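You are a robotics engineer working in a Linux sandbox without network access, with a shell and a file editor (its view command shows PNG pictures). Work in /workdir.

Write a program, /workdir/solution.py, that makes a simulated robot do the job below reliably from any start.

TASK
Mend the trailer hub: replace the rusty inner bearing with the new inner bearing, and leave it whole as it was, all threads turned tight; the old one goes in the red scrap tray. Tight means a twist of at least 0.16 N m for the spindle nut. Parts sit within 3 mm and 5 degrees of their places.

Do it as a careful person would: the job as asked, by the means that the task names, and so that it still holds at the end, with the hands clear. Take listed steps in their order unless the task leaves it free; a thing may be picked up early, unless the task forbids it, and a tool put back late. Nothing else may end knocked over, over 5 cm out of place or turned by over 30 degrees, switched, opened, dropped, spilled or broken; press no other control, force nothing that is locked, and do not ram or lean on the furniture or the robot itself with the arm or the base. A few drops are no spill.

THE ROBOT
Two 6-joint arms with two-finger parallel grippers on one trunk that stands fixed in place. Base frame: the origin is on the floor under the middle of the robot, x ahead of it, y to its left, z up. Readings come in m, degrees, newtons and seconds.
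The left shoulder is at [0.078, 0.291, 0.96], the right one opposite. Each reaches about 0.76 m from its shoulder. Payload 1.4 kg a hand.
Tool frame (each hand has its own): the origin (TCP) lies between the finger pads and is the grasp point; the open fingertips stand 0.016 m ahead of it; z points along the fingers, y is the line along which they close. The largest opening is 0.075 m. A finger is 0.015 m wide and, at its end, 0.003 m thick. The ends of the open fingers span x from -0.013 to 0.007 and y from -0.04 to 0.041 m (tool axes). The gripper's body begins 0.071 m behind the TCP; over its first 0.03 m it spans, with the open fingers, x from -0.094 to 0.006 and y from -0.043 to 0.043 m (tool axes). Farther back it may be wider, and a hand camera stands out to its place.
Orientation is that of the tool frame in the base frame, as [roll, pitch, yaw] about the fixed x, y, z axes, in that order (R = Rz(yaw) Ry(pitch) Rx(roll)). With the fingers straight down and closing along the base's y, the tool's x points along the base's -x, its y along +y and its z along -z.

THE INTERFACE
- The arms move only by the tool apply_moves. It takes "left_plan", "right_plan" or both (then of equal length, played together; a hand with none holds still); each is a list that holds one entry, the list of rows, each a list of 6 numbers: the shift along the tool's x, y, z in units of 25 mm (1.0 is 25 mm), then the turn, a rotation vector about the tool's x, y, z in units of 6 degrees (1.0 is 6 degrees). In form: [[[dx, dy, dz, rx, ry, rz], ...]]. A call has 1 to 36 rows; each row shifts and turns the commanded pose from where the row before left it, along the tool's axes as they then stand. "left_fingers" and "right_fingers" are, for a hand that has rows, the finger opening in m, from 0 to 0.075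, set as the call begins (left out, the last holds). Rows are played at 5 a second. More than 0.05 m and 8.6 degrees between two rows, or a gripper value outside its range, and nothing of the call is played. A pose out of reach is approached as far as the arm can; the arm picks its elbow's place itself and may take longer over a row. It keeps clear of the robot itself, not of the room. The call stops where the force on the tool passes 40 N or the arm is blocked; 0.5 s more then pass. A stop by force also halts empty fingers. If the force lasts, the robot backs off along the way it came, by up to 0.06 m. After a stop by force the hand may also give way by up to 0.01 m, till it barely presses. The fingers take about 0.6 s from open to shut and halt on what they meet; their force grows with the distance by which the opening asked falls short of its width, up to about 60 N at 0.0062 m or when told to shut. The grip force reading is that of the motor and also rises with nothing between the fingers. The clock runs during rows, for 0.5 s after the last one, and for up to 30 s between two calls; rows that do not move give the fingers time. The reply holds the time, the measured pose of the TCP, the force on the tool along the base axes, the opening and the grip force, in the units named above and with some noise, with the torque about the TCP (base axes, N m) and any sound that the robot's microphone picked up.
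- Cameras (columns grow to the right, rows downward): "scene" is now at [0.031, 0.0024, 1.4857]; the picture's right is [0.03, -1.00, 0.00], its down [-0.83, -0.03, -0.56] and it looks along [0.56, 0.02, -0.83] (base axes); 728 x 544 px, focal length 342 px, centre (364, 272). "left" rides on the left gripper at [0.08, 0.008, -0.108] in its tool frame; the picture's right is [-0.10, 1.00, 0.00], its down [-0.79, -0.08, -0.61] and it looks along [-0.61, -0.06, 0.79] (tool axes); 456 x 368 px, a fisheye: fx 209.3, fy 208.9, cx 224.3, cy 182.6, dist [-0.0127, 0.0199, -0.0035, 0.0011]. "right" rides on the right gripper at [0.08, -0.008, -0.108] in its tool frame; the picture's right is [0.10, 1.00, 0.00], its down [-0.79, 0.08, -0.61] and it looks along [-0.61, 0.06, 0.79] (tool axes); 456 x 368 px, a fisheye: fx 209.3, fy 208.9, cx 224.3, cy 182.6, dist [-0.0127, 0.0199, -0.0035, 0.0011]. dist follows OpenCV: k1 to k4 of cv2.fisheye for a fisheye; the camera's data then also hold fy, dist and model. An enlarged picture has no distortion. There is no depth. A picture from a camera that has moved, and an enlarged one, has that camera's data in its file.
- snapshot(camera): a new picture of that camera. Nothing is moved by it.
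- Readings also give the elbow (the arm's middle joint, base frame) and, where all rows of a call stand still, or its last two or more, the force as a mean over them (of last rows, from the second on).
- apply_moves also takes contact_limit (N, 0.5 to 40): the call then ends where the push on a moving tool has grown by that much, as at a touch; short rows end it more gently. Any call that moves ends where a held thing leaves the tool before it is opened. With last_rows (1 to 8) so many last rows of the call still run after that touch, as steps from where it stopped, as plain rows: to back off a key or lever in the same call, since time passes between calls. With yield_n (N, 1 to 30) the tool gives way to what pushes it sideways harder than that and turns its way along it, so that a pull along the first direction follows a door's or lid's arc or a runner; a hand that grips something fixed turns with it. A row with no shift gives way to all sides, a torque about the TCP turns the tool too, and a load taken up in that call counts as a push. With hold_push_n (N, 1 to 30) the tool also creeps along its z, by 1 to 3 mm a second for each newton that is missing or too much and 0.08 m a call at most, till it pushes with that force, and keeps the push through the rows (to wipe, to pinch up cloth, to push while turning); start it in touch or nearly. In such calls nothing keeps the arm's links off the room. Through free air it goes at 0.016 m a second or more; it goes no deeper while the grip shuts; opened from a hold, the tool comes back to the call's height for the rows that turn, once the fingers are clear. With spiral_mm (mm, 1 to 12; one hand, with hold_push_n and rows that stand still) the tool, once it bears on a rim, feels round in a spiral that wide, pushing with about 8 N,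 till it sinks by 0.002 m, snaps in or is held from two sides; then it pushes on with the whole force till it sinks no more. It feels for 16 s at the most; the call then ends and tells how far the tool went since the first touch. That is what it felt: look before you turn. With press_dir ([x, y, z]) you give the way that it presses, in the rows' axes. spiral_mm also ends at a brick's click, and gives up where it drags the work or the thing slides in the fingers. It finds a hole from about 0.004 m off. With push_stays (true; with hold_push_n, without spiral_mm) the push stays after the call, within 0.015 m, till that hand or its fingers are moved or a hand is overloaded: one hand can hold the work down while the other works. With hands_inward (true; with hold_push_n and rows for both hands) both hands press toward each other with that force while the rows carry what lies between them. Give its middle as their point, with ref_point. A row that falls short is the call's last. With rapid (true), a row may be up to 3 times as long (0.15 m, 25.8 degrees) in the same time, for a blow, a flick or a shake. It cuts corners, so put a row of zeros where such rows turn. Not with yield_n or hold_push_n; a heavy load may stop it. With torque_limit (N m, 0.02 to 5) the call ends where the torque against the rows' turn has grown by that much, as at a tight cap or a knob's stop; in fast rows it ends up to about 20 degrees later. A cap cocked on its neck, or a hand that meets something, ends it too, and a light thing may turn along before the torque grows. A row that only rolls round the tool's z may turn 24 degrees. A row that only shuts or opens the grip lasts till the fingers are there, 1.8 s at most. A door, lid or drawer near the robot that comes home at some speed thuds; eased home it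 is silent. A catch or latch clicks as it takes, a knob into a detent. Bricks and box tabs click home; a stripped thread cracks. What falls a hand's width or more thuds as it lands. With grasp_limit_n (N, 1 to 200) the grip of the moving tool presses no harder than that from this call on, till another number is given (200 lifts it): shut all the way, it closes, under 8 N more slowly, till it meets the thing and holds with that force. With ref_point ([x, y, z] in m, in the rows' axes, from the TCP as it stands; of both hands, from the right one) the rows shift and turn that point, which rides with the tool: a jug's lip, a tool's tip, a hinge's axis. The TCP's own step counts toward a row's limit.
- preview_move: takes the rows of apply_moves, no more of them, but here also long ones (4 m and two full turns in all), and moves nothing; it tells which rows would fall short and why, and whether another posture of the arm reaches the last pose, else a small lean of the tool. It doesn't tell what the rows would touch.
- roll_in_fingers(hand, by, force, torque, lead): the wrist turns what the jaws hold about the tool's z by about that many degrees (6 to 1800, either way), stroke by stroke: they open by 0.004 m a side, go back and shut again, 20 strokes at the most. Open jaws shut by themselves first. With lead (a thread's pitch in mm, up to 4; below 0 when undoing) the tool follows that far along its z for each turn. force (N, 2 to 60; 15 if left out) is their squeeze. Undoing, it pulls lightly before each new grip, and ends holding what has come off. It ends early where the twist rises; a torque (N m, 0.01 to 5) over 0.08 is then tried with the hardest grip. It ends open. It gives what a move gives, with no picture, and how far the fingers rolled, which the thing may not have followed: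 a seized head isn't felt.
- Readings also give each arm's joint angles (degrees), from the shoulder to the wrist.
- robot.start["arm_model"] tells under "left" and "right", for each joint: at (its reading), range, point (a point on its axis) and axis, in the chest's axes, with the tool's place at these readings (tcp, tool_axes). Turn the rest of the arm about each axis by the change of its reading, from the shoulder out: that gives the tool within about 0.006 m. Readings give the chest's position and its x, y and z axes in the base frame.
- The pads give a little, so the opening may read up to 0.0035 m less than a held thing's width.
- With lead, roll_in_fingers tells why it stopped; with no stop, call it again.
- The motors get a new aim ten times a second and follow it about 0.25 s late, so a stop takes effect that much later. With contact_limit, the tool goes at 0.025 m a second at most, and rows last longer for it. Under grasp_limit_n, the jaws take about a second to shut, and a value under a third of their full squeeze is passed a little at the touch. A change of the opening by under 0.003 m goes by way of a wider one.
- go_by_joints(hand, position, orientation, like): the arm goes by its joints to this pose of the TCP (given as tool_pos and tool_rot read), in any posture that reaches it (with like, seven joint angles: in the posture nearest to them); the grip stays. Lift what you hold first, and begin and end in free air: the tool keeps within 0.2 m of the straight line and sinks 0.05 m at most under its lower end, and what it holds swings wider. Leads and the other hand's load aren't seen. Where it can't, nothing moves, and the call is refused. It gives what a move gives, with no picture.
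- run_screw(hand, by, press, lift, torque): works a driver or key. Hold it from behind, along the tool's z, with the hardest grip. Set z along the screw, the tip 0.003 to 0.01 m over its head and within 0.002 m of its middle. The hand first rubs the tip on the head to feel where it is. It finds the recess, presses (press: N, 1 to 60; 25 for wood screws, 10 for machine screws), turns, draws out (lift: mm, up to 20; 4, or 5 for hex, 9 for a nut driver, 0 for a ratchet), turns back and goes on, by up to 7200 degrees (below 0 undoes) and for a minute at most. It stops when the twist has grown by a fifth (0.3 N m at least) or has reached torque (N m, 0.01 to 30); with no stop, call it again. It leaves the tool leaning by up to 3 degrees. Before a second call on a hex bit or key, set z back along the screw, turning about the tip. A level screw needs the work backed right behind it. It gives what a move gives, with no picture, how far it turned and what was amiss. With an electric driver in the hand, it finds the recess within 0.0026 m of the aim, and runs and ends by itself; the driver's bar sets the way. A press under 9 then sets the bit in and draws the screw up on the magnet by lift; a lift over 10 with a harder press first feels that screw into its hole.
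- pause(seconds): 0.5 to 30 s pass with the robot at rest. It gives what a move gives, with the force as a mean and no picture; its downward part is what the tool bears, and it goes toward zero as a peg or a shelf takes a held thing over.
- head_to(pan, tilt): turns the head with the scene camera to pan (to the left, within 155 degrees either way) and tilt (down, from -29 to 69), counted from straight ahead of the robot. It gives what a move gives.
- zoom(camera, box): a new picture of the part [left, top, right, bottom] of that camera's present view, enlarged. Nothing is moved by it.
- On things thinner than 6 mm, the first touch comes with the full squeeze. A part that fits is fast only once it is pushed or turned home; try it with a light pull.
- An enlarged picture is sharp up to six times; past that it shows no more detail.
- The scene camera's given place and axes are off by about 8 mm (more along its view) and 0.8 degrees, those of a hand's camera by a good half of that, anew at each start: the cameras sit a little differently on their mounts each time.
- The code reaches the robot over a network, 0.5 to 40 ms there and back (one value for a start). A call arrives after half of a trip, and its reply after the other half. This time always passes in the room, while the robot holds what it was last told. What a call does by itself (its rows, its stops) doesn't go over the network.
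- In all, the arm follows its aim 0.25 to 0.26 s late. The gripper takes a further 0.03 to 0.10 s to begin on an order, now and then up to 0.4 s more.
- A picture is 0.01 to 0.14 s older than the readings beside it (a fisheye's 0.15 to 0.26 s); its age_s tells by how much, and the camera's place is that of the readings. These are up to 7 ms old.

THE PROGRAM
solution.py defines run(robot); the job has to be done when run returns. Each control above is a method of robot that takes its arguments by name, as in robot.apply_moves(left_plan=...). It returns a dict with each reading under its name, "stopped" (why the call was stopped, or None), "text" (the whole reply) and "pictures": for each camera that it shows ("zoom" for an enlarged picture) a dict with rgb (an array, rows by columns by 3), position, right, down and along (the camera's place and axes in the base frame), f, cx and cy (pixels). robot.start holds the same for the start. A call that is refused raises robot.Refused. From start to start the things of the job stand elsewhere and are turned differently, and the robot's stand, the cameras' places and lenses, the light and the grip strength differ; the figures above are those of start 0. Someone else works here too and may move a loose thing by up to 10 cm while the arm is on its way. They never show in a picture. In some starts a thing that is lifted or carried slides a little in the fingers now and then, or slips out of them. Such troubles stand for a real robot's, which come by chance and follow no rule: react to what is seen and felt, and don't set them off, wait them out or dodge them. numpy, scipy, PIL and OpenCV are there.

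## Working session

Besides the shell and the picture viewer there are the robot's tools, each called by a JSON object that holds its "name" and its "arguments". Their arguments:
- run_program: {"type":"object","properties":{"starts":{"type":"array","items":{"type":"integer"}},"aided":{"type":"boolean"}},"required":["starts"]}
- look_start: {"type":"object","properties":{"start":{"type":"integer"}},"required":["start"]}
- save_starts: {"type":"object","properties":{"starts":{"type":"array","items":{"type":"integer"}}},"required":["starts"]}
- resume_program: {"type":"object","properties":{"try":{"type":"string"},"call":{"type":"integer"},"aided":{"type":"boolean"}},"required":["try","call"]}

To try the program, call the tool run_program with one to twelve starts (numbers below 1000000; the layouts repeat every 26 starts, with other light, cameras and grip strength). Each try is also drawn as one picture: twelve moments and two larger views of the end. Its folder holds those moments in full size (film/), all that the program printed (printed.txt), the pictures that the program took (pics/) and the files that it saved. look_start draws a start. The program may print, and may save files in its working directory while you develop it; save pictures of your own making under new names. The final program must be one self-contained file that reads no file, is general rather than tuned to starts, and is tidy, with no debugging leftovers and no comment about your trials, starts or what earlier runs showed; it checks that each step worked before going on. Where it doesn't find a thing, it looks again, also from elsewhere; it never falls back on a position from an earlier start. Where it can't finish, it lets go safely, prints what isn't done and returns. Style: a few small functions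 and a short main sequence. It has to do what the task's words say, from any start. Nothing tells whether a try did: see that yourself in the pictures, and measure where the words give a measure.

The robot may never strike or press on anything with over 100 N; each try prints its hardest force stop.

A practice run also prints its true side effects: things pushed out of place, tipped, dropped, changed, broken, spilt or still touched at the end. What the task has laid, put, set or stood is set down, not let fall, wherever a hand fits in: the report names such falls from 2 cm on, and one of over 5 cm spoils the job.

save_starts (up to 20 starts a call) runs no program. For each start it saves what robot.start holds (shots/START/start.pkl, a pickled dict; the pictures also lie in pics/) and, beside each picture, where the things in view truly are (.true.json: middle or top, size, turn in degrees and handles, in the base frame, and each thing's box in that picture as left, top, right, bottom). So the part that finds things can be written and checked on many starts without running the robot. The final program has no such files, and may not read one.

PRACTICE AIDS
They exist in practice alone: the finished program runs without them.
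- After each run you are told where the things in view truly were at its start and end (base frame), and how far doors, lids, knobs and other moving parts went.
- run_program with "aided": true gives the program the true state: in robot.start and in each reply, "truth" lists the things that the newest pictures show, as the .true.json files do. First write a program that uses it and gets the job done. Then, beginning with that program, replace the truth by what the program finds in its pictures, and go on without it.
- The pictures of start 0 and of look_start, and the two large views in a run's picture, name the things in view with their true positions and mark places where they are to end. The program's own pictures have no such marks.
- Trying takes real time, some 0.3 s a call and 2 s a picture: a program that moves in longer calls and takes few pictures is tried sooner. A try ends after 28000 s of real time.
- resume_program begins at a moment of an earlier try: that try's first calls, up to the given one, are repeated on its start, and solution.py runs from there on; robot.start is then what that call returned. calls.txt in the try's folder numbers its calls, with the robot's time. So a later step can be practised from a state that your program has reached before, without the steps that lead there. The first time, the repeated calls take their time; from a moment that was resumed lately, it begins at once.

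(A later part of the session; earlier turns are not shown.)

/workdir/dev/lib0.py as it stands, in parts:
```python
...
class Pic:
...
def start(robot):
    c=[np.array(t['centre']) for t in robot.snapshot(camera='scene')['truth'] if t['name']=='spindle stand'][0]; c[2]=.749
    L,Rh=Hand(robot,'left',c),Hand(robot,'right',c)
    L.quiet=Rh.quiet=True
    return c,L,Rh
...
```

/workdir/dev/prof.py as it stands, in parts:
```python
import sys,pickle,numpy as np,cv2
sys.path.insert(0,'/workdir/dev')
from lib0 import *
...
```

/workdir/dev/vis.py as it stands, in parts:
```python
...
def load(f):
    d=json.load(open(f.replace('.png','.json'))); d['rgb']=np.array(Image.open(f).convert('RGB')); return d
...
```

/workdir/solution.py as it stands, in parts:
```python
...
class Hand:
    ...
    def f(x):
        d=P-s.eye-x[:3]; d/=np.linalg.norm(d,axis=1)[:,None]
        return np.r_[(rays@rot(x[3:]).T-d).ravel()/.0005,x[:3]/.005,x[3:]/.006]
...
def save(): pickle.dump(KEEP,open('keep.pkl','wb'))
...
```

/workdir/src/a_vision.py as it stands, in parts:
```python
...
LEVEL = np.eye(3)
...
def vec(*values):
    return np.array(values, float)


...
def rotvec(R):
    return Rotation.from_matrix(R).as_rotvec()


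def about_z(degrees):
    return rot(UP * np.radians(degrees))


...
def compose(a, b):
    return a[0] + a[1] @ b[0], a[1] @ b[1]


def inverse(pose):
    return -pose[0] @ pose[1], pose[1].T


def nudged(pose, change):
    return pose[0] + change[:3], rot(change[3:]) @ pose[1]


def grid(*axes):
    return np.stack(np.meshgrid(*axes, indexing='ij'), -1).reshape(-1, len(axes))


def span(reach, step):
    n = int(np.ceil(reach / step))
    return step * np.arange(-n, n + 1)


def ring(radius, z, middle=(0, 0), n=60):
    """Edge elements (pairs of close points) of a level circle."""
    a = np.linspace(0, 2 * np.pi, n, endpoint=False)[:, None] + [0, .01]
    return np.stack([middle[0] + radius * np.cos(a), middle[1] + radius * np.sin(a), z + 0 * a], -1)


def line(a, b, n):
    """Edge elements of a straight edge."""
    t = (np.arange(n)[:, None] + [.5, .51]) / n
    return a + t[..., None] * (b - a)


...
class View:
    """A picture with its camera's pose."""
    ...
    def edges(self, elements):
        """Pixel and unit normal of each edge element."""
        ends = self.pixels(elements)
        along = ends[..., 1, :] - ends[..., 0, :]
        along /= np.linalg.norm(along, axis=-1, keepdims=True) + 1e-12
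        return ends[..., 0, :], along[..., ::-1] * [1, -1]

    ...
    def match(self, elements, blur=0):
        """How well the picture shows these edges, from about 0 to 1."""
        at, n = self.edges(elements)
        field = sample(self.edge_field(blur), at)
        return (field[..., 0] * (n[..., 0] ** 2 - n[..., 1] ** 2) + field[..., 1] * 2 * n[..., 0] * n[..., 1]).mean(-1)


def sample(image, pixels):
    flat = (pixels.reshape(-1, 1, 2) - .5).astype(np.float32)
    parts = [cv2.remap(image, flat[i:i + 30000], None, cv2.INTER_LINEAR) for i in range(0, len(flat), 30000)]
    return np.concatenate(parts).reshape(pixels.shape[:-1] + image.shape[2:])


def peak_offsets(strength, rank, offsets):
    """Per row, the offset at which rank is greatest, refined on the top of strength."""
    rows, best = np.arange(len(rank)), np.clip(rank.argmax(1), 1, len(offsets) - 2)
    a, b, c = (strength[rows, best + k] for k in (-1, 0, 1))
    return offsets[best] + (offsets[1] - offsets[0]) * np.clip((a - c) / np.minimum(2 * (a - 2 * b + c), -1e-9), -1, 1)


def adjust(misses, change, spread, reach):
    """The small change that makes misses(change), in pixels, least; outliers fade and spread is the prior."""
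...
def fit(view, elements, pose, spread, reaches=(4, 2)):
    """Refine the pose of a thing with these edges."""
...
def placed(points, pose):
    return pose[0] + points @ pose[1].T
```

```bash
cd /workdir
python3 - <<'EOF'
import pickle,glob,json
import numpy as np
L=pickle.load(open('runs/005_start0/log2.pkl','rb')); print(type(L),len(L)); x=L[0] if isinstance(L,list) else L
print(type(x), x.keys() if isinstance(x,dict) else [type(i) for i in x])
import os
for r in ('005_start0','005_start1','005_start5','014_start6','015_start6'): print(r,sorted(f for f in os.listdir(f'runs/{r}/pics') if f.endswith('png'))[:60])
print(open('runs/015_start6/pics/326_zoom.json').read())
EOF
python3 - <<'EOF'
from PIL import Image
a=Image.open('/workdir/runs/015_start6/pics/326_zoom.png').crop((50,40,400,230)).resize((1400,760),Image.LANCZOS)
b=Image.open('/workdir/runs/018_start6/pics/414_zoom.png').crop((200,330,456,456)).resize((768,378),Image.LANCZOS)
c=Image.open('/workdir/runs/016_start6/pics/381_zoom.png').crop((60,280,400,420)).resize((632,260),Image.LANCZOS)
W=Image.new('RGB',(1400,1140)); W.paste(a,(0,0)); W.paste(b,(0,760)); W.paste(c,(768,760)); W.save('/tmp/m.png')
EOF
```

```text
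<class 'dict'> 2
<class 'dict'> dict_keys(['start', 'log'])
005_start0 ['000_left.png', '000_right.png', '000_scene.png', '004_left.png', '005_zoom.png', '007_left.png', '008_zoom.png', '010_left.png', '011_zoom.png', '013_left.png', '014_zoom.png', '017_left.png', '018_zoom.png', '020_left.png', '021_zoom.png', '023_left.png', '024_zoom.png', '027_left.png', '028_zoom.png', '030_left.png', '031_zoom.png', '033_left.png', '034_zoom.png', '036_left.png', '037_zoom.png', '039_left.png', '041_zoom.png', '043_left.png', '044_zoom.png', '046_left.png', '047_zoom.png', '050_left.png', '051_zoom.png', '053_left.png', '054_zoom.png', '056_left.png', '057_zoom.png', '060_left.png', '061_zoom.png', '063_left.png', '064_zoom.png', '067_left.png', '068_zoom.png', '070_left.png', '071_zoom.png', '074_left.png', '075_zoom.png', '077_left.png', '078_zoom.png', '080_left.png', '081_zoom.png', '084_left.png', '085_zoom.png', '087_left.png', '088_zoom.png', '090_left.png', '091_zoom.png', '094_zoom.png', '096_zoom.png', '098_zoom.png']
005_start1 ['000_left.png', '000_right.png', '000_scene.png', '004_left.png', '005_zoom.png', '007_left.png', '008_zoom.png', '010_left.png', '011_zoom.png', '013_left.png', '014_zoom.png', '017_left.png', '018_zoom.png', '020_left.png', '021_zoom.png', '023_left.png', '024_zoom.png', '027_left.png', '028_zoom.png', '030_left.png', '031_zoom.png', '033_left.png', '034_zoom.png', '036_left.png', '037_zoom.png', '039_left.png', '040_zoom.png', '043_left.png', '044_zoom.png', '046_left.png', '047_zoom.png', '049_left.png', '050_zoom.png', '053_left.png', '054_zoom.png', '056_left.png', '057_zoom.png', '060_left.png', '061_zoom.png', '063_left.png', '064_zoom.png', '067_left.png', '068_zoom.png', '070_left.png', '071_zoom.png', '074_left.png', '075_zoom.png', '077_left.png',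 '078_zoom.png', '080_left.png', '081_zoom.png', '084_left.png', '085_zoom.png', '087_left.png', '088_zoom.png', '090_left.png', '091_zoom.png', '094_zoom.png', '096_zoom.png', '098_zoom.png']
005_start5 ['000_left.png', '000_right.png', '000_scene.png', '004_left.png', '005_zoom.png', '007_left.png', '008_zoom.png', '010_left.png', '011_zoom.png', '013_left.png', '014_zoom.png', '017_left.png', '018_zoom.png', '020_left.png', '021_zoom.png', '023_left.png', '024_zoom.png', '027_left.png', '028_zoom.png', '030_left.png', '031_zoom.png', '033_left.png', '034_zoom.png', '036_left.png', '037_zoom.png', '040_left.png', '041_zoom.png', '043_left.png', '044_zoom.png', '046_left.png', '047_zoom.png', '050_left.png', '051_zoom.png', '053_left.png', '054_zoom.png', '056_left.png', '057_zoom.png', '060_left.png', '061_zoom.png', '063_left.png', '064_zoom.png', '067_left.png', '068_zoom.png', '070_left.png', '071_zoom.png', '074_left.png', '075_zoom.png', '077_left.png', '078_zoom.png', '080_left.png', '081_zoom.png', '084_left.png', '085_zoom.png', '087_left.png', '088_zoom.png', '090_left.png', '091_zoom.png', '094_zoom.png', '096_zoom.png', '098_zoom.png']
014_start6 ['000_left.png', '000_right.png', '000_scene.png', '001_scene.png', '006_left.png', '007_zoom.png', '008_zoom.png', '009_left.png', '014_left.png', '016_left.png', '018_left.png', '020_left.png', '023_left.png', '025_left.png', '027_left.png', '034_left.png', '036_left.png', '038_left.png', '041_left.png', '047_left.png', '049_left.png', '051_left.png', '053_left.png', '056_left.png', '058_left.png', '060_left.png', '067_left.png', '069_left.png', '071_left.png', '074_left.png', '080_left.png', '083_left.png', '085_left.png', '087_left.png', '090_left.png', '096_left.png', '103_left.png', '109_left.png', '115_left.png',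 '122_left.png', '128_left.png', '134_left.png', '140_left.png', '146_left.png', '152_left.png', '158_left.png', '163_left.png', '169_left.png', '175_left.png', '181_left.png', '187_left.png', '192_left.png', '198_left.png', '204_left.png', '209_left.png']
015_start6 ['173_left.png', '177_left.png', '179_left.png', '180_zoom.png', '182_left.png', '184_left.png', '186_left.png', '189_left.png', '191_left.png', '192_zoom.png', '193_left.png', '197_left.png', '199_left.png', '201_left.png', '204_left.png', '208_left.png', '209_zoom.png', '213_left.png', '215_left.png', '216_zoom.png', '218_left.png', '221_left.png', '223_left.png', '227_left.png', '229_left.png', '231_left.png', '235_left.png', '238_left.png', '240_left.png', '244_left.png', '246_left.png', '248_left.png', '251_left.png', '253_left.png', '254_zoom.png', '255_left.png', '260_left.png', '262_left.png', '264_left.png', '266_left.png', '270_left.png', '271_zoom.png', '276_left.png', '278_left.png', '279_zoom.png', '281_left.png', '283_left.png', '287_left.png', '289_left.png', '291_left.png', '296_left.png', '298_left.png', '300_left.png', '301_zoom.png', '302_left.png', '306_left.png', '308_left.png', '310_left.png', '312_left.png', '317_left.png']
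{"position": [0.4277, 0.1128, 0.9633], "right": [-0.0024, 1.0, -0.0044], "down": [0.5016, 0.005, 0.8651], "along": [0.8651, -0.0001, -0.5016], "f": 275.1, "cx": 226.0, "cy": 392.4, "age_s": 0.237}
```

View /tmp/m.png

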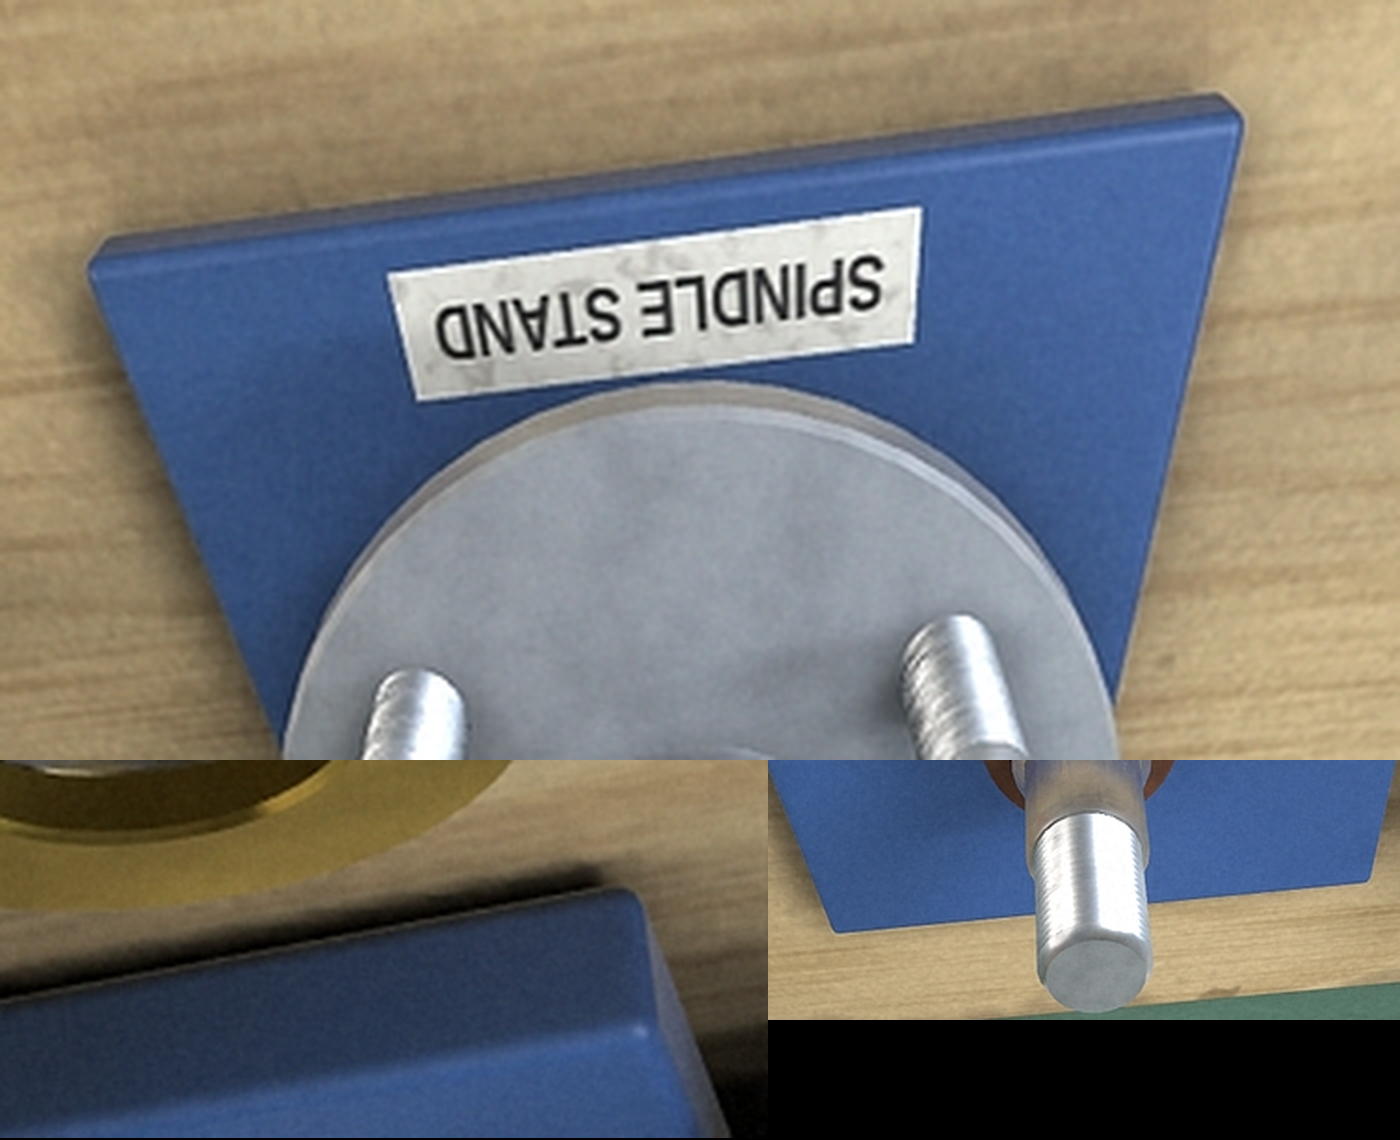

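```bash
cd /workdir; cat > src/b_locate.py <<'EOF'


# ---------------------------------------------------------------- where the camera is

WOOD, BLUE, GREEN, WHITE, RED = range(5)
PLATE_HALF, PLATE_TOP = .075, .012
BOARD_MIDDLE, BOARD_HALF, TABLE = vec(-.035, 0), vec(.165, .4), -.009
# Middle, half sizes, foot, top, fillet, colour inside and outside, spacing of the probes.
LANDMARKS = [(vec(0, 0), vec(PLATE_HALF, PLATE_HALF), 0, PLATE_TOP, .002, BLUE, WOOD, .003),
             (vec(-.06, 0), vec(.0085, .033), PLATE_TOP, PLATE_TOP, 0, WHITE, BLUE, .002),
             (BOARD_MIDDLE, BOARD_HALF, TABLE, 0, .002, WOOD, GREEN, .008)]


def colour_classes(view):
    """Masks of the job's colours, judged against the wood so that light and colour cast drop out."""
    colour = cv2.GaussianBlur(view.colour, (0, 0), .6)
    red, blue, light = np.moveaxis(colour, -1, 0)
    woody = (red > .02) & (red < .4) & (blue < -.2) & (light > 4.1)
    red, blue, light = np.moveaxis(colour - (np.median(colour[woody], 0) if woody.any() else 0), -1, 0)
    return np.dstack([(abs(red) < .13) & (abs(blue) < .2) & (light > -1),
                      (red < -.35) & (blue > .65),
                      (red < -.28) & (blue < .5) & (light > -1.4),
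                      (red > -.3) & (red < 0) & (blue > .15) & (light > -.2),
                      (red > .6) & (blue > .15)]).astype(np.float32)


def outline(middle, half, foot, top, fillet, step, eye):
    """Edge elements round a rounded slab as seen from eye, and which of them lie on its foot."""
    elements, low = [], []
    for turn in (0, 90, 180, 270):
        out, along = about_z(turn)[:, 0], about_z(turn)[:, 1]
        reach, length = half @ abs(out[:2]), half @ abs(along[:2]) - fillet - step / 2
        centre = vec(*middle, 0) + out * (reach - fillet)
        facing = (eye - centre) @ out > fillet and foot < top
        centre[2] = foot + fillet if facing else top - fillet
        bulge = np.cross(along, centre - eye)
        centre += fillet * bulge / np.linalg.norm(bulge) * np.sign(bulge @ out)
        elements.append(line(centre - along * length, centre + along * length, int(2 * length / step)))
        low += [facing] * len(elements[-1])
    return np.vstack(elements), np.array(low)


def landmark_points(view, classes, reach):
    """Points of the landmarks' outlines, with the pixels at which the picture shows them and their normals."""
    image = cv2.GaussianBlur(view.data['rgb'].astype(np.float32), (0, 0), .6)
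    offsets, found = span(reach + 4, .5), []
    k = np.arange(8, len(offsets) - 8)
    for *slab, inner, outer, step in LANDMARKS:
        elements, low = outline(*slab, step, view.pose[0])
        at, n = view.edges(elements)
        n = -n
        probes = at[:, None] + offsets[:, None] * n[:, None]
        inside, outside, across = sample(classes[..., inner], probes), sample(classes[..., outer], probes), sample(image, probes)
        step_colour = across[:, k + 4] - across[:, k - 4]
        strength = ((across[:, k + 1] - across[:, k - 1]) * step_colour).sum(2) / (np.linalg.norm(step_colour, axis=2) + 1e-6)
        rank = strength * (sum(inside[:, k - j] for j in range(3, 8)) > 3) * (sum(outside[:, k + j] for j in range(3, 8)) > 3)
        sight = elements[:, 0] - view.pose[0]
        good = (rank.max(1) > 4) & (sight @ view.pose[1][:, 2] > .2 * np.linalg.norm(sight, axis=1))
        trust = np.where(low & (inner == BLUE), .2, 1)[:, None]
        pixels = at + peak_offsets(strength, rank, offsets[k])[:, None] * n
        found.append((elements[good, 0], pixels[good], (n * trust)[good]))
    return found


def locate(view, spread, reaches):
    """Correct the view's pose by the outlines of board, blue plate and label; returns how many points fit."""
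    classes, guess, change = colour_classes(view), view.pose, np.zeros(6)
    for reach in reaches:
        points, pixels, normals = (np.vstack(column) for column in zip(*landmark_points(view, classes, reach)))

        def misses(c):
            return ((view.pixels(points, nudged(guess, c)) - pixels) * normals).sum(1)

        change = adjust(misses, change, spread, reach)
        view.pose = nudged(guess, change)
    return (abs(misses(change)) < .7).sum()
EOF
cat > /tmp/t4.py <<'EOF'
import sys,pickle,glob,json,os; sys.path.insert(0,'/workdir/dev')
exec(open('src/a_vision.py').read()+open('src/b_locate.py').read())
import lib0
from PIL import Image
np.set_printoptions(precision=2,suppress=True,linewidth=200)
def load(f):
    d=json.load(open(f.replace('.png','.json'))); d['rgb']=np.array(Image.open(f).convert('RGB')); return d
D=[]
for run,c,z,r in (('005_start0',(.54,.115),.121,.0256),('005_start1',(.49,.115),.121,.0256),('005_start5',(.54,.165),.121,.0256),('015_start6',(.54,.115),.112,.0082),('016_start6',(.54,.115),.112,.0082)):
    fs=sorted(glob.glob(f'runs/{run}/pics/*.png'))
    for a,b in zip(fs,fs[1:]):
        if 'left' in a and 'zoom' in b:
            d=load(a); P=lib0.Pic(d); P.p=P.p-vec(*c,.749); q=lib0.locate(P,(40,24,12,6,3,2))
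            v=View(load(b),(P.p,P.R)); E=ring(r,0)
            G=vec(0,0,z)+grid(span(.008,.0004),span(.005,.0004),[0]); s=v.match(G[:,None,None]+E,1); g=G[s.argmax()]
            f=fit(v,E,(g,LEVEL),vec(.01,.01,.003,.001,.001,.001)); s=v.match(placed(E,f))
            print(run,a[-12:],q,P.p*1000,(g-vec(0,0,z))*1000,(f[0]-vec(0,0,z))*1000,'%.2f'%s)
            if s>.52: D.append((d,(P.p,P.R),(f[0]-P.p)@P.R,z,run))
pickle.dump(D,open('/tmp/D.pkl','wb')); print(len(D))
d,pose=D[-3][:2]; v=View(d,pose)
g=grid(np.arange(-.09,-.03,.0001),np.arange(-.05,.05,.0001),[.012]).reshape(600,1000,3)
ims=[sample(x[0]['rgb'],View(x[0],x[1]).pixels(g))[::2,::2] for x in (D[0],D[30],D[55],D[-3])]
for im in ims: im[::50]=255; im[:,::50]=255
Image.fromarray(np.vstack([np.hstack(ims[:2]),np.hstack(ims[2:])])).save('/tmp/m.png')
EOF
python3 /tmp/t4.py 2>&1 | awk 'NR%2==0 || /start6/' | tail -60
```

```text
005_start0 013_left.png ([59, 93], np.float64(0.15)) [-98.38  46.55 227.92] [-4.   1.2  0. ] [-4.21  1.35  0.59] 0.81
005_start0 020_left.png ([49, 108], np.float64(0.11)) [-79.39  78.71 221.27] [-2.   0.4  0. ] [-2.72  1.36  1.49] 0.78
005_start0 027_left.png ([48, 89], np.float64(0.13)) [-96.5   48.1  213.51] [-4.4  1.2  0. ] [-4.64  1.34  0.68] 0.81
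005_start0 033_left.png ([68, 85], np.float64(0.13)) [-107.96   58.19  212.1 ] [-5.2  1.2  0. ] [-5.96  1.57  1.09] 0.74
005_start0 039_left.png ([58, 104], np.float64(0.12)) [-106.48   50.17  241.67] [-4.4  0.8  0. ] [-4.84  1.26  1.04] 0.84
005_start0 046_left.png ([65, 119], np.float64(0.09)) [-136.39   35.96  252.22] [-3.6  0.8  0. ] [-4.93  1.15  1.72] 0.82
005_start0 053_left.png ([67, 128], np.float64(0.1)) [-100.7   -64.6   253.27] [-2.8 -0.4  0. ] [-2.89 -0.79  0.86] 0.49
005_start0 060_left.png ([65, 149], np.float64(0.13)) [-115.37  -32.23  249.96] [-2.4  0.4  0. ] [-2.94  0.01  0.82] 0.79
005_start0 067_left.png ([72, 96], np.float64(0.11)) [-44.71  77.42 259.17] [-0.4  0.8  0. ] [-0.09  0.81  0.3 ] 0.54
005_start0 074_left.png ([70, 94], np.float64(0.12)) [-73.98  75.31 260.85] [-0.8  0.4  0. ] [-0.68  0.68  0.59] 0.53
005_start0 080_left.png ([30, 109], np.float64(0.25)) [-203.94  250.56  112.73] [-8.  -5.2  0. ] [-8.  -5.2  0. ] 0.00
005_start0 087_left.png ([75, 99], np.float64(0.22)) [-104.77  249.43  212.29] [-4.8  5.2  0. ] [-5.18  8.22  0.66] 0.51
005_start1 004_left.png ([50, 133], np.float64(0.19)) [-103.16   54.5   258.15] [-2.8  1.2  0. ] [-3.6   1.58  1.46] 0.84
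005_start1 010_left.png ([51, 93], np.float64(0.19)) [-110.52   57.57  186.02] [-5.2  1.6  0. ] [-4.73  1.49 -0.14] 0.60
005_start1 017_left.png ([45, 108], np.float64(0.18)) [-110.12   17.95  213.4 ] [-4.4  0.4  0. ] [-4.98  0.56  0.88] 0.83
005_start1 023_left.png ([53, 98], np.float64(0.2)) [-100.21   55.49  207.1 ] [-3.2  1.2  0. ] [-4.11  1.41  0.99] 0.78
005_start1 030_left.png ([53, 98], np.float64(0.22)) [-100.44   56.09  208.07] [-3.6  1.2  0. ] [-4.25  1.57  0.93] 0.79
005_start1 036_left.png ([51, 100], np.float64(0.2)) [-99.2   54.56 208.81] [-3.6  1.2  0. ] [-4.39  1.71  0.94] 0.79
005_start1 043_left.png ([70, 148], np.float64(0.18)) [-122.48   46.9   265.8 ] [-2.8  0.4  0. ] [-4.37  1.28  2.56] 0.81
005_start1 049_left.png ([51, 165], np.float64(0.15)) [-147.33  -12.18  250.19] [-2.4  0.4  0. ] [-4.29  0.34  1.88] 0.70
005_start1 056_left.png ([42, 110], np.float64(0.24)) [-25.22 -75.24 250.82] [-0.4 -0.8  0. ] [-0.17 -1.    0.77] 0.71
005_start1 063_left.png ([79, 143], np.float64(0.15)) [-120.09   59.45  248.04] [-2.4  1.2  0. ] [-4.61  2.4   2.94] 0.40
005_start1 070_left.png ([34, 150], np.float64(0.15)) [ 48.46  42.89 247.41] [0.4 0.4 0. ] [0.62 0.51 0.81] 0.72
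005_start1 077_left.png ([49, 158], np.float64(0.24)) [-182.91  199.64  184.5 ] [-8.  -5.2  0. ] [-8.  -5.2  0. ] 0.00
005_start1 084_left.png ([6, 53], np.float64(0.19)) [-99.91 257.99 105.75] [-8.  -5.2  0. ] [-8.  -5.2  0. ] 0.00
005_start1 090_left.png ([52, 101], np.float64(0.18)) [-100.95   55.36  209.68] [-3.6  1.6  0. ] [-4.14  1.68  0.73] 0.79
005_start5 007_left.png ([46, 104], np.float64(0.17)) [-111.99   39.51  208.11] [-4.8  1.2  0. ] [-4.46  0.97  0.01] 0.63
005_start5 013_left.png ([49, 109], np.float64(0.18)) [-104.3    37.84  222.62] [-4.   1.2  0. ] [-4.01  1.22  0.46] 0.77
005_start5 020_left.png ([55, 119], np.float64(0.22)) [-88.46  70.96 217.42] [-1.6  0.8  0. ] [-1.73  0.81  0.34] 0.73
005_start5 027_left.png ([40, 102], np.float64(0.2)) [-101.38   39.3   208.01] [-4.4  1.2  0. ] [-4.07  1.21 -0.  ] 0.73
005_start5 033_left.png ([53, 104], np.float64(0.22)) [-110.92   48.7   207.29] [-4.4  1.2  0. ] [-4.    0.89  0.06] 0.65
005_start5 040_left.png ([49, 114], np.float64(0.24)) [-111.63   41.12  236.99] [-3.6  0.8  0. ] [-4.25  1.26  0.75] 0.79
005_start5 046_left.png ([62, 148], np.float64(0.19)) [-147.46   33.09  249.5 ] [-3.6  1.2  0. ] [-4.74  1.14  1.09] 0.69
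005_start5 053_left.png ([57, 123], np.float64(0.18)) [-97.84 -69.33 250.15] [-2.4 -0.4  0. ] [-2.71 -0.61  0.66] 0.53
005_start5 060_left.png ([49, 139], np.float64(0.16)) [-124.13  -37.08  251.14] [-3.6  0.   0. ] [-4.34 -0.62  1.2 ] 0.55
005_start5 067_left.png ([77, 98], np.float64(0.15)) [-57.35  78.66 253.18] [0.  0.4 0. ] [-0.16  0.9   0.53] 0.54
005_start5 074_left.png ([84, 121], np.float64(0.12)) [-84.83  73.37 252.95] [-1.2  0.8  0. ] [-1.39  1.23  0.61] 0.52
005_start5 080_left.png ([8, 85], np.float64(0.17)) [-211.52  243.    107.13] [-8.  -5.2  0. ] [-8.  -5.2  0. ] 0.00
005_start5 087_left.png ([68, 101], np.float64(0.21)) [-113.03  243.47  205.6 ] [-4.4  5.2  0. ] [-4.62  5.82 -0.19] 0.22
015_start6 179_left.png ([75, 124], np.float64(0.14)) [-101.87   64.98  218.95] [-3.2 -1.2  0. ] [-2.73 -1.25 -0.46] 0.41
015_start6 191_left.png ([75, 124], np.float64(0.16)) [-105.13   64.26  218.85] [-1.6 -0.4  0. ] [-2.99  0.56  1.  ] 0.32
015_start6 208_left.png ([1, 114], np.float64(0.1)) [-243.47  263.72  138.41] [-8.  -5.2  0. ] [-8.  -5.2  0. ] 0.00
015_start6 215_left.png ([68, 110], np.float64(0.12)) [-119.7     3.27  215.24] [-2.  0.  0.] [-1.43  0.01 -0.63] 0.68
015_start6 253_left.png ([48, 111], np.float64(0.11)) [-112.23    4.99  217.12] [-2.4  0.4  0. ] [-1.61  0.03 -0.64] 0.61
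015_start6 270_left.png ([8, 130], np.float64(0.14)) [-260.16  138.3   131.86] [-8.  -5.2  0. ] [-8.  -5.2  0. ] 0.00
015_start6 278_left.png ([70, 109], np.float64(0.11)) [-121.64    3.72  215.71] [-2.4  0.4  0. ] [-1.96  0.09 -0.38] 0.67
015_start6 300_left.png ([68, 110], np.float64(0.17)) [-119.12    6.26  228.62] [ 5.6 -5.2  0. ] [ 2.87 -5.24  2.72] 0.32
015_start6 317_left.png ([51, 140], np.float64(0.24)) [-263.54   65.63  140.57] [-8.  -5.2  0. ] [-8.  -5.2  0. ] 0.00
015_start6 324_left.png ([64, 108], np.float64(0.11)) [-121.24    6.13  216.53] [-2.4  0.   0. ] [-2.1  -0.03 -0.36] 0.63
016_start6 337_left.png ([59, 88], np.float64(0.15)) [-125.73    6.26  154.11] [-4.8  0.   0. ] [-7.11  0.17  0.73] 0.42
016_start6 340_left.png ([50, 90], np.float64(0.17)) [-126.36    5.85  152.28] [-4.8  0.   0. ] [-5.35 -0.1   0.02] 0.48
016_start6 344_left.png ([56, 89], np.float64(0.2)) [-127.16    5.53  154.26] [-4.4  0.4  0. ] [-5.41 -0.08  0.1 ] 0.37
016_start6 348_left.png ([78, 87], np.float64(0.13)) [-129.95    6.28  177.11] [-5.2 -0.4  0. ] [-5.98 -0.06  0.3 ] 0.36
016_start6 352_left.png ([80, 87], np.float64(0.11)) [-127.5     6.95  208.2 ] [-3.2  0.4  0. ] [-1.4   0.14 -1.35] 0.68
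016_start6 356_left.png ([72, 91], np.float64(0.12)) [-131.      6.53  234.66] [ 2.4 -4.   0. ] [ 0.79 -3.73  2.  ] 0.24
016_start6 361_left.png ([74, 95], np.float64(0.1)) [-131.49    6.95  256.75] [6.  1.2 0. ] [ 6.02  1.56 -0.01] 0.24
016_start6 368_left.png ([33, 78], np.float64(0.12)) [-98.35 177.45 142.73] [-8.  -5.2  0. ] [-8.  -5.2  0. ] 0.00
016_start6 376_left.png ([90, 97], np.float64(0.26)) [-102.28  173.29  180.01] [-8.  -5.2  0. ] [-8.  -5.2  0. ] 0.00
016_start6 380_left.png ([148, 116], np.float64(0.23)) [-121.02    3.15  223.16] [-3.2  0.4  0. ] [-1.71  0.19 -1.28] 0.73
016_start6 384_left.png ([144, 96], np.float64(0.29)) [-182.76    6.23  186.62] [-3.2  0.4  0. ] [-4.19  0.28  0.28] 0.38
```

View /tmp/m.png

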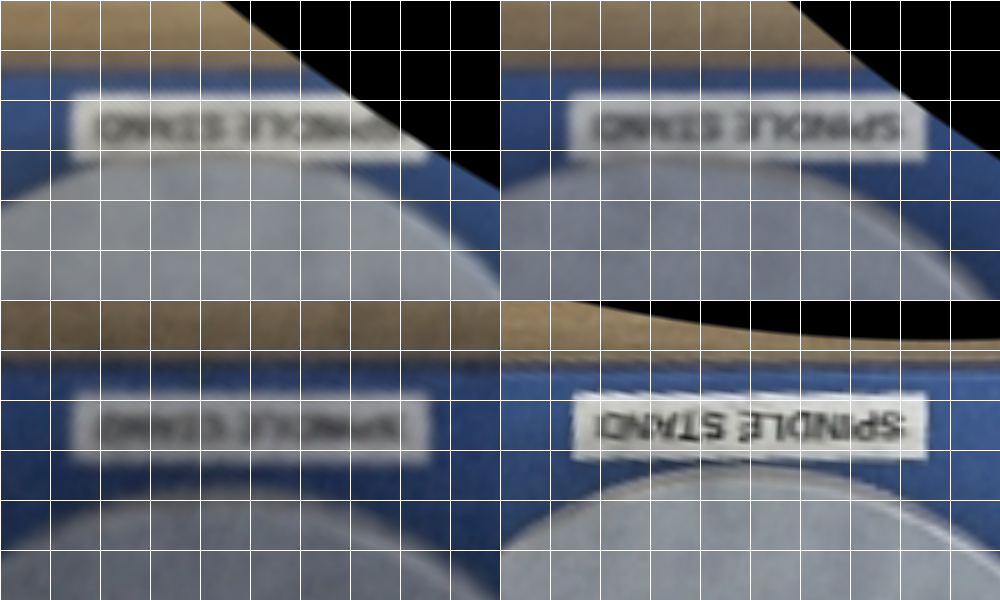

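```bash
cd /workdir; sed -i 's/(vec(-.06, 0), vec(.0085, .033)/(vec(-.0645, 0), vec(.007, .035)/' src/b_locate.py; cat > /tmp/t5.py <<'EOF'
import sys,pickle,glob,json,os
exec(open('src/a_vision.py').read()+open('src/b_locate.py').read())
from scipy.optimize import least_squares
np.set_printoptions(precision=2,suppress=True,linewidth=200)
D=pickle.load(open('/tmp/D.pkl','rb')); print(len(D))
VS=[View(d[0],d[1]) for d in D]; CL=[colour_classes(v) for v in VS]
cc=colour_classes; colour_classes=lambda v:CL[VS.index(v)]
def setp(t=.012,f=.002,bf=.002,lx=-.0645,la=.007,lb=.035,ph=.075):
    LANDMARKS[:]=[(vec(0,0),vec(ph,ph),0,t,f,BLUE,WOOD,.003),(vec(lx,0),vec(la,lb),t,t,0,WHITE,BLUE,.002),(BOARD_MIDDLE,BOARD_HALF,TABLE,0,bf,WOOD,GREEN,.008)]
def ev(verbose=False):
    rows=[];res=[[] for _ in range(12)];N=[]
    for v,d in zip(VS,D):
        v.pose=d[1]; n=locate(v,vec(.01,.01,.01,.05,.05,.05),(4,2,2))
        F=landmark_points(v,colour_classes(v),2); N.append([len(f[0]) for f in F])
        for i,(X,U,nn) in enumerate(F):
            r=((U-v.pixels(X))*nn).sum(1)/np.linalg.norm(nn,axis=1); m=LANDMARKS[i]
            rel=(X[:,:2]-m[0])/m[1]; side=np.where(abs(rel[:,0])>abs(rel[:,1]),np.where(rel[:,0]>0,0,2),np.where(rel[:,1]>0,1,3))
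            for s in range(4): res[4*i+s]+=list(r[side==s])
        ray=v.pose[1]@d[2]; rows.append((v.pose[0],ray/np.linalg.norm(ray),d[3],d[4]))
    out=[]
    for run in sorted({r[3] for r in rows}):
        R=[r for r in rows if r[3]==run]
        A=np.vstack([np.eye(3)-np.outer(r[1],r[1]) for r in R]); b=np.concatenate([(np.eye(3)-np.outer(r[1],r[1]))@r[0] for r in R])
        if R[0][2]>.12:
            x=np.linalg.lstsq(A,b,rcond=None)[0]; out.append(f'{run} {x*1000} rms {np.std(A@x-b)*1000*1.5**.5:.2f}')
        else: out.append(f'{run} '+' '.join(str((r[0]+r[1]*(.112-r[0][2])/r[1][2])[:2]*1000) for r in R))
    print(' N',np.mean(N,0),'res',np.array([np.median(r) if r else np.nan for r in res])); print('  '+'\n  '.join(out))
for kw in ({},dict(bf=.001),dict(bf=.003),dict(f=.003),dict(t=.010)):
    print(kw); setp(**kw); ev()
EOF
python3 /tmp/t5.py
```

```text
70
{}
 N [ 50.53  16.23 111.93] res [ 0.41  0.   -0.5   0.   -0.05  0.33 -0.29  0.4  -0.03 -0.04  0.   -0.01]
  005_start0 [ -0.48  -0.06 117.92] rms 0.42
  005_start1 [ -0.51   0.39 118.62] rms 0.45
  005_start5 [ -0.51   0.17 117.9 ] rms 0.35
  015_start6 [-3.41  0.13] [-3.66  0.17] [-3.41  0.22] [-2.99  0.14]
  016_start6 [-3.32  0.32] [-3.38  0.24]
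{'bf': 0.001}
 N [ 50.33  16.16 112.66] res [ 0.59  0.02 -0.5   0.   -0.05  0.32 -0.27  0.38 -0.04 -0.06  0.    0.  ]
  005_start0 [ -0.53  -0.13 118.03] rms 0.55
  005_start1 [ -0.44   0.39 118.83] rms 0.64
  005_start5 [ -0.63   0.19 118.17] rms 0.47
  015_start6 [-3.5   0.09] [-3.75  0.14] [-3.53  0.23] [-3.04  0.15]
  016_start6 [-3.38  0.31] [-3.54  0.25]
{'bf': 0.003}
 N [ 50.63  16.3  112.01] res [ 0.17  0.   -0.5   0.   -0.05  0.34 -0.27  0.39 -0.02 -0.04  0.   -0.02]
  005_start0 [ -0.5    0.04 117.9 ] rms 0.30
  005_start1 [ -0.43   0.33 118.3 ] rms 0.29
  005_start5 [ -0.45   0.18 117.72] rms 0.27
  015_start6 [-3.28  0.09] [-3.52  0.16] [-3.33  0.21] [-2.93  0.14]
  016_start6 [-3.18  0.28] [-3.11  0.24]
{'f': 0.003}
 N [ 50.2   16.23 111.89] res [ 0.63  0.01 -0.1   0.09 -0.06  0.31 -0.31  0.18 -0.03 -0.11  0.   -0.03]
  005_start0 [ -0.54  -0.06 117.55] rms 0.54
  005_start1 [ -0.31   0.37 118.21] rms 0.64
  005_start5 [ -0.54   0.2  117.61] rms 0.46
  015_start6 [-4.09  0.14] [-4.43  0.18] [-4.12  0.22] [-3.75  0.19]
  016_start6 [-4.07  0.36] [-4.09  0.31]
{'t': 0.01}
 N [ 50.26  15.94 111.86] res [ 1.1   0.04  0.    0.1  -0.01  0.29 -0.31  0.32 -0.03 -0.17  0.   -0.04]
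  005_start0 [ -0.61  -0.23 116.27] rms 0.86
  005_start1 [ -0.03   0.45 117.39] rms 1.16
  005_start5 [ -0.47   0.19 116.51] rms 0.86
  015_start6 [-5.97  0.19] [-6.13  0.26] [-6.08  0.34] [-5.6   0.33]
  016_start6 [-6.21  0.48] [-6.03  0.37]
```

```bash
cd /workdir; sed -i 's/^for kw in .*/for kw in (dict(t=.014),dict(t=.014,f=.003),dict(t=.014,bf=.003),dict(t=.015,f=.003),dict(t=.014,f=.002,bf=.001),dict(t=.013,f=.001,bf=.002),dict(t=.012,f=.001,bf=.003)):/' /tmp/t5.py; python3 /tmp/t5.py; cat runs/015_start6/pics/324_left.json
```

```text
70
{'t': 0.014}
 N [ 50.44  16.39 111.9 ] res [-0.2  -0.02 -0.5  -0.1  -0.08  0.27 -0.31  0.38  0.    0.06  0.    0.02]
  005_start0 [ -0.29   0.1  119.59] rms 0.18
  005_start1 [ -0.36   0.21 119.64] rms 0.20
  005_start5 [ -0.21   0.09 119.22] rms 0.27
  015_start6 [-0.84 -0.02] [-1.27  0.  ] [-1.    0.05] [-0.39 -0.02]
  016_start6 [-0.6   0.16] [-0.42  0.04]
{'t': 0.014, 'f': 0.003}
 N [ 50.21  16.29 111.94] res [ 0.   -0.01 -0.5  -0.   -0.08  0.28 -0.32  0.18 -0.01  0.02  0.    0.  ]
  005_start0 [ -0.39   0.11 119.23] rms 0.23
  005_start1 [ -0.42   0.24 119.38] rms 0.19
  005_start5 [ -0.31   0.15 118.91] rms 0.25
  015_start6 [-1.62  0.05] [-1.99  0.04] [-1.62  0.12] [-1.18  0.04]
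  016_start6 [-1.41  0.24] [-1.21  0.12]
{'t': 0.014, 'bf': 0.003}
 N [ 50.49  16.37 112.04] res [-0.45 -0.04 -0.5  -0.16 -0.09  0.27 -0.31  0.35  0.01  0.05  0.01  0.02]
  005_start0 [ -0.32   0.18 119.51] rms 0.18
  005_start1 [ -0.35   0.18 119.36] rms 0.25
  005_start5 [ -0.2    0.12 119.07] rms 0.34
  015_start6 [-0.81 -0.01] [-1.1  -0.02] [-0.91  0.05] [-0.38 -0.01]
  016_start6 [-0.51  0.14] [-0.18 -0.  ]
{'t': 0.015, 'f': 0.003}
 N [ 50.14  16.33 112.03] res [-0.32 -0.03 -0.5  -0.09 -0.1   0.25 -0.31  0.15  0.01  0.08  0.    0.03]
  005_start0 [ -0.23   0.17 119.99] rms 0.19
  005_start1 [ -0.35   0.19 119.92] rms 0.21
  005_start5 [ -0.24   0.09 119.59] rms 0.27
  015_start6 [-0.37 -0.03] [-0.78 -0.02] [-0.41  0.03] [ 0.02 -0.03]
  016_start6 [-0.05  0.15] [0.19 0.04]
{'t': 0.014, 'f': 0.002, 'bf': 0.001}
 N [ 50.74  16.46 112.77] res [-0.03 -0.01 -0.5  -0.05 -0.07  0.29 -0.31  0.41 -0.01  0.04  0.    0.02]
  005_start0 [ -0.42   0.06 119.76] rms 0.23
  005_start1 [ -0.47   0.22 119.95] rms 0.21
  005_start5 [ -0.38   0.14 119.53] rms 0.25
  015_start6 [-0.99  0.  ] [-1.33 -0.02] [-1.03  0.08] [-0.49  0.  ]
  016_start6 [-0.65  0.16] [-0.69  0.08]
{'t': 0.013, 'f': 0.001, 'bf': 0.002}
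 N [ 52.01  16.27 111.96] res [-0.11 -0.01 -0.5  -0.07 -0.05  0.28 -0.28  0.57 -0.    0.03  0.    0.01]
  005_start0 [ -0.38   0.04 119.29] rms 0.20
  005_start1 [ -0.38   0.13 119.42] rms 0.19
  005_start5 [ -0.26   0.07 118.98] rms 0.31
  015_start6 [-1.42 -0.01] [-1.6  -0.01] [-1.37  0.05] [-0.93 -0.01]
  016_start6 [-1.25  0.2 ] [-0.96  0.07]
{'t': 0.012, 'f': 0.001, 'bf': 0.003}
 N [ 52.51  16.24 111.99] res [ 0.   -0.   -0.5  -0.03 -0.04  0.32 -0.27  0.56 -0.01 -0.01  0.01 -0.01]
  005_start0 [ -0.41   0.03 118.35] rms 0.22
  005_start1 [ -0.44   0.22 118.69] rms 0.20
  005_start5 [ -0.35   0.14 118.16] rms 0.26
  015_start6 [-2.61  0.05] [-2.71  0.08] [-2.54  0.14] [-2.15  0.06]
  016_start6 [-2.48  0.27] [-2.2   0.13]
{"position": [0.4276, 0.1128, 0.9633], "right": [-0.0024, 1.0, -0.0044], "down": [0.5016, 0.005, 0.8651], "along": [0.8651, -0.0001, -0.5017], "f": 209.3, "cx": 224.3, "cy": 182.6, "fy": 208.9, "dist": [-0.0127, 0.0199, -0.0035, 0.0011], "model": "fisheye", "age_s": 0.26}
```

```bash
cd /workdir
python3 - <<'EOF'
s=open('/workdir/src/b_locate.py').read()
s=s.replace("PLATE_HALF, PLATE_TOP = .075, .012","PLATE_HALF, PLATE_TOP = .075, .0145")
s=s.replace("0, PLATE_TOP, .002, BLUE","0, PLATE_TOP, .0022, BLUE").replace("TABLE, 0, .002, WOOD","TABLE, 0, .0015, WOOD")
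s=s.replace("(vec(-.0645, 0), vec(.007, .035)","(vec(-.0643, 0), vec(.0069, .0352)")
s+='''

def from_above(view, xs, ys, z):
    """The picture's colour classes laid out on a level grid."""
    return sample(colour_classes(view), view.pixels(grid(xs, ys, [z]))).reshape(len(xs), len(ys), -1)


def find_board(view):
    """Where the job frame's origin roughly is, in the frame that the view's pose is given in."""
    step = .005
    xs, ys = np.arange(.05, 1, step), np.arange(-.7, .9, step)
    spots = grid(span(.24, step), span(.44, step)).reshape(len(span(.24, step)), -1, 2)
    board = (abs(spots - BOARD_MIDDLE) < BOARD_HALF).all(2)
    plate = (abs(spots) < PLATE_HALF).all(2)
    pattern = np.dstack([1. * board - plate - ~board, 4. * plate, 1. * ~board - board]).astype(np.float32)
    score = cv2.matchTemplate(from_above(view, xs, ys, BENCH_HEIGHT)[..., :3].copy(), pattern, cv2.TM_CCORR)
    i, j = np.unravel_index(score.argmax(), score.shape)
    return vec(xs[i + len(spots) // 2], ys[j + spots.shape[1] // 2], BENCH_HEIGHT)


def find_tray(view):
    """The middle of the scrap tray, or None unless about all of it shows."""
    step = .002
    xs, ys = np.arange(-.32, .25, step), np.arange(-.55, .5, step)
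    red = (from_above(view, xs, ys, TRAY_RIM / 2)[..., RED] > .5).astype(np.uint8)
    contours = cv2.findContours(cv2.morphologyEx(red, cv2.MORPH_CLOSE, np.ones((3, 3))), cv2.RETR_EXTERNAL, cv2.CHAIN_APPROX_NONE)[0]
    if not contours:
        return None
    (j, i), size, _ = cv2.minAreaRect(max(contours, key=cv2.contourArea))
    if min(size) * step < .09 or max(size) * step < .12:
        return None
    return vec(xs[0] + i * step, ys[0] + j * step, TRAY_FLOOR)
'''
s=s.replace("# Middle, half sizes","BENCH_HEIGHT, TRAY_FLOOR, TRAY_RIM = .75, .004, .025\n# Middle, half sizes")
open('/workdir/src/b_locate.py','w').write(s)
EOF
cat > /tmp/t6.py <<'EOF'
import sys,pickle,glob,json,os
exec(open('src/a_vision.py').read()+open('src/b_locate.py').read())
np.set_printoptions(precision=1,suppress=True,linewidth=200)
for s in range(26):
    st=pickle.load(open(f'shots/{s}/start.pkl','rb')); d=st['pictures']['scene']
    T={t['name']:t for t in json.load(open(f'shots/{s}/pics/000_scene.true.json'))['things']}
    c=vec(*T['hub job board']['centre'][:2],.749)+[.035,0,0]
    given=(np.array(d['position']),Rotation.from_matrix(np.array([d['right'],d['down'],d['along']]).T).as_matrix())
    v=View(d,given); o=find_board(v); v.pose=(given[0]-o,given[1])
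    n=locate(v,vec(.015,.015,.015,.02,.02,.02),(8,4,2)); o2=compose(given,inverse(v.pose))
    t=find_tray(v)
    print(s,(o-c)*1000,n,(o2[0]-c)*1000,np.degrees(rotvec(o2[1])),None if t is None or 'red scrap tray' not in T else (t+c-T['red scrap tray']['centre'])[:2]*1000)
EOF
python3 /tmp/t6.py
```

```text
0 [-0.  0.  1.] 258 [-0.1 -7.7  9.1] [ 0.2  0.1 -0. ] None
1 [ 5. 15.  1.] 301 [4.2 7.4 9.1] [-0.1  0.3  0.3] [ 1.5 -1.2]
2 [-15.  10.   1.] 303 [-7.6  7.9 -3.4] [0.3 1.3 0. ] [ 0. -2.]
3 [  5. -10.   1.] 305 [ 16.   -8.1 -16.6] [-0.5  0.5  0.2] None
4 [ -0. -15.   1.] 290 [  2.8 -13.7  -1.4] [-0.1  0.8  0.2] [ 2.  -3.4]
5 [ -0. -15.   1.] 288 [  7.5 -13.9 -10.5] [ 0.1  0.5 -0.3] None
6 [-10.  10.   1.] 283 [-1.8 10.4 -5.3] [ 0.7  0.9 -0.3] None
7 [ -5. -15.   1.] 235 [  9.4  -8.4 -21. ] [ 0.   1.3 -0.7] None
8 [ -5. -15.   1.] 312 [  5.7 -10.4 -15.8] [-0.4  0.7  0.3] [-0.4 -1.1]
9 [-20.   5.   1.] 291 [-13.    9.3 -13.6] [-0.1  1.4  0.7] None
10 [-5.  5.  1.] 314 [-3.6  3.9  3.4] [0.1 0.8 0.7] [-0.8 -2.7]Traceback (most recent call last):
  File "/tmp/t6.py", line 7, in <module>
    c=vec(*T['hub job board']['centre'][:2],.749)+[.035,0,0]
           ~^^^^^^^^^^^^^^^^^
KeyError: 'hub job board'
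```

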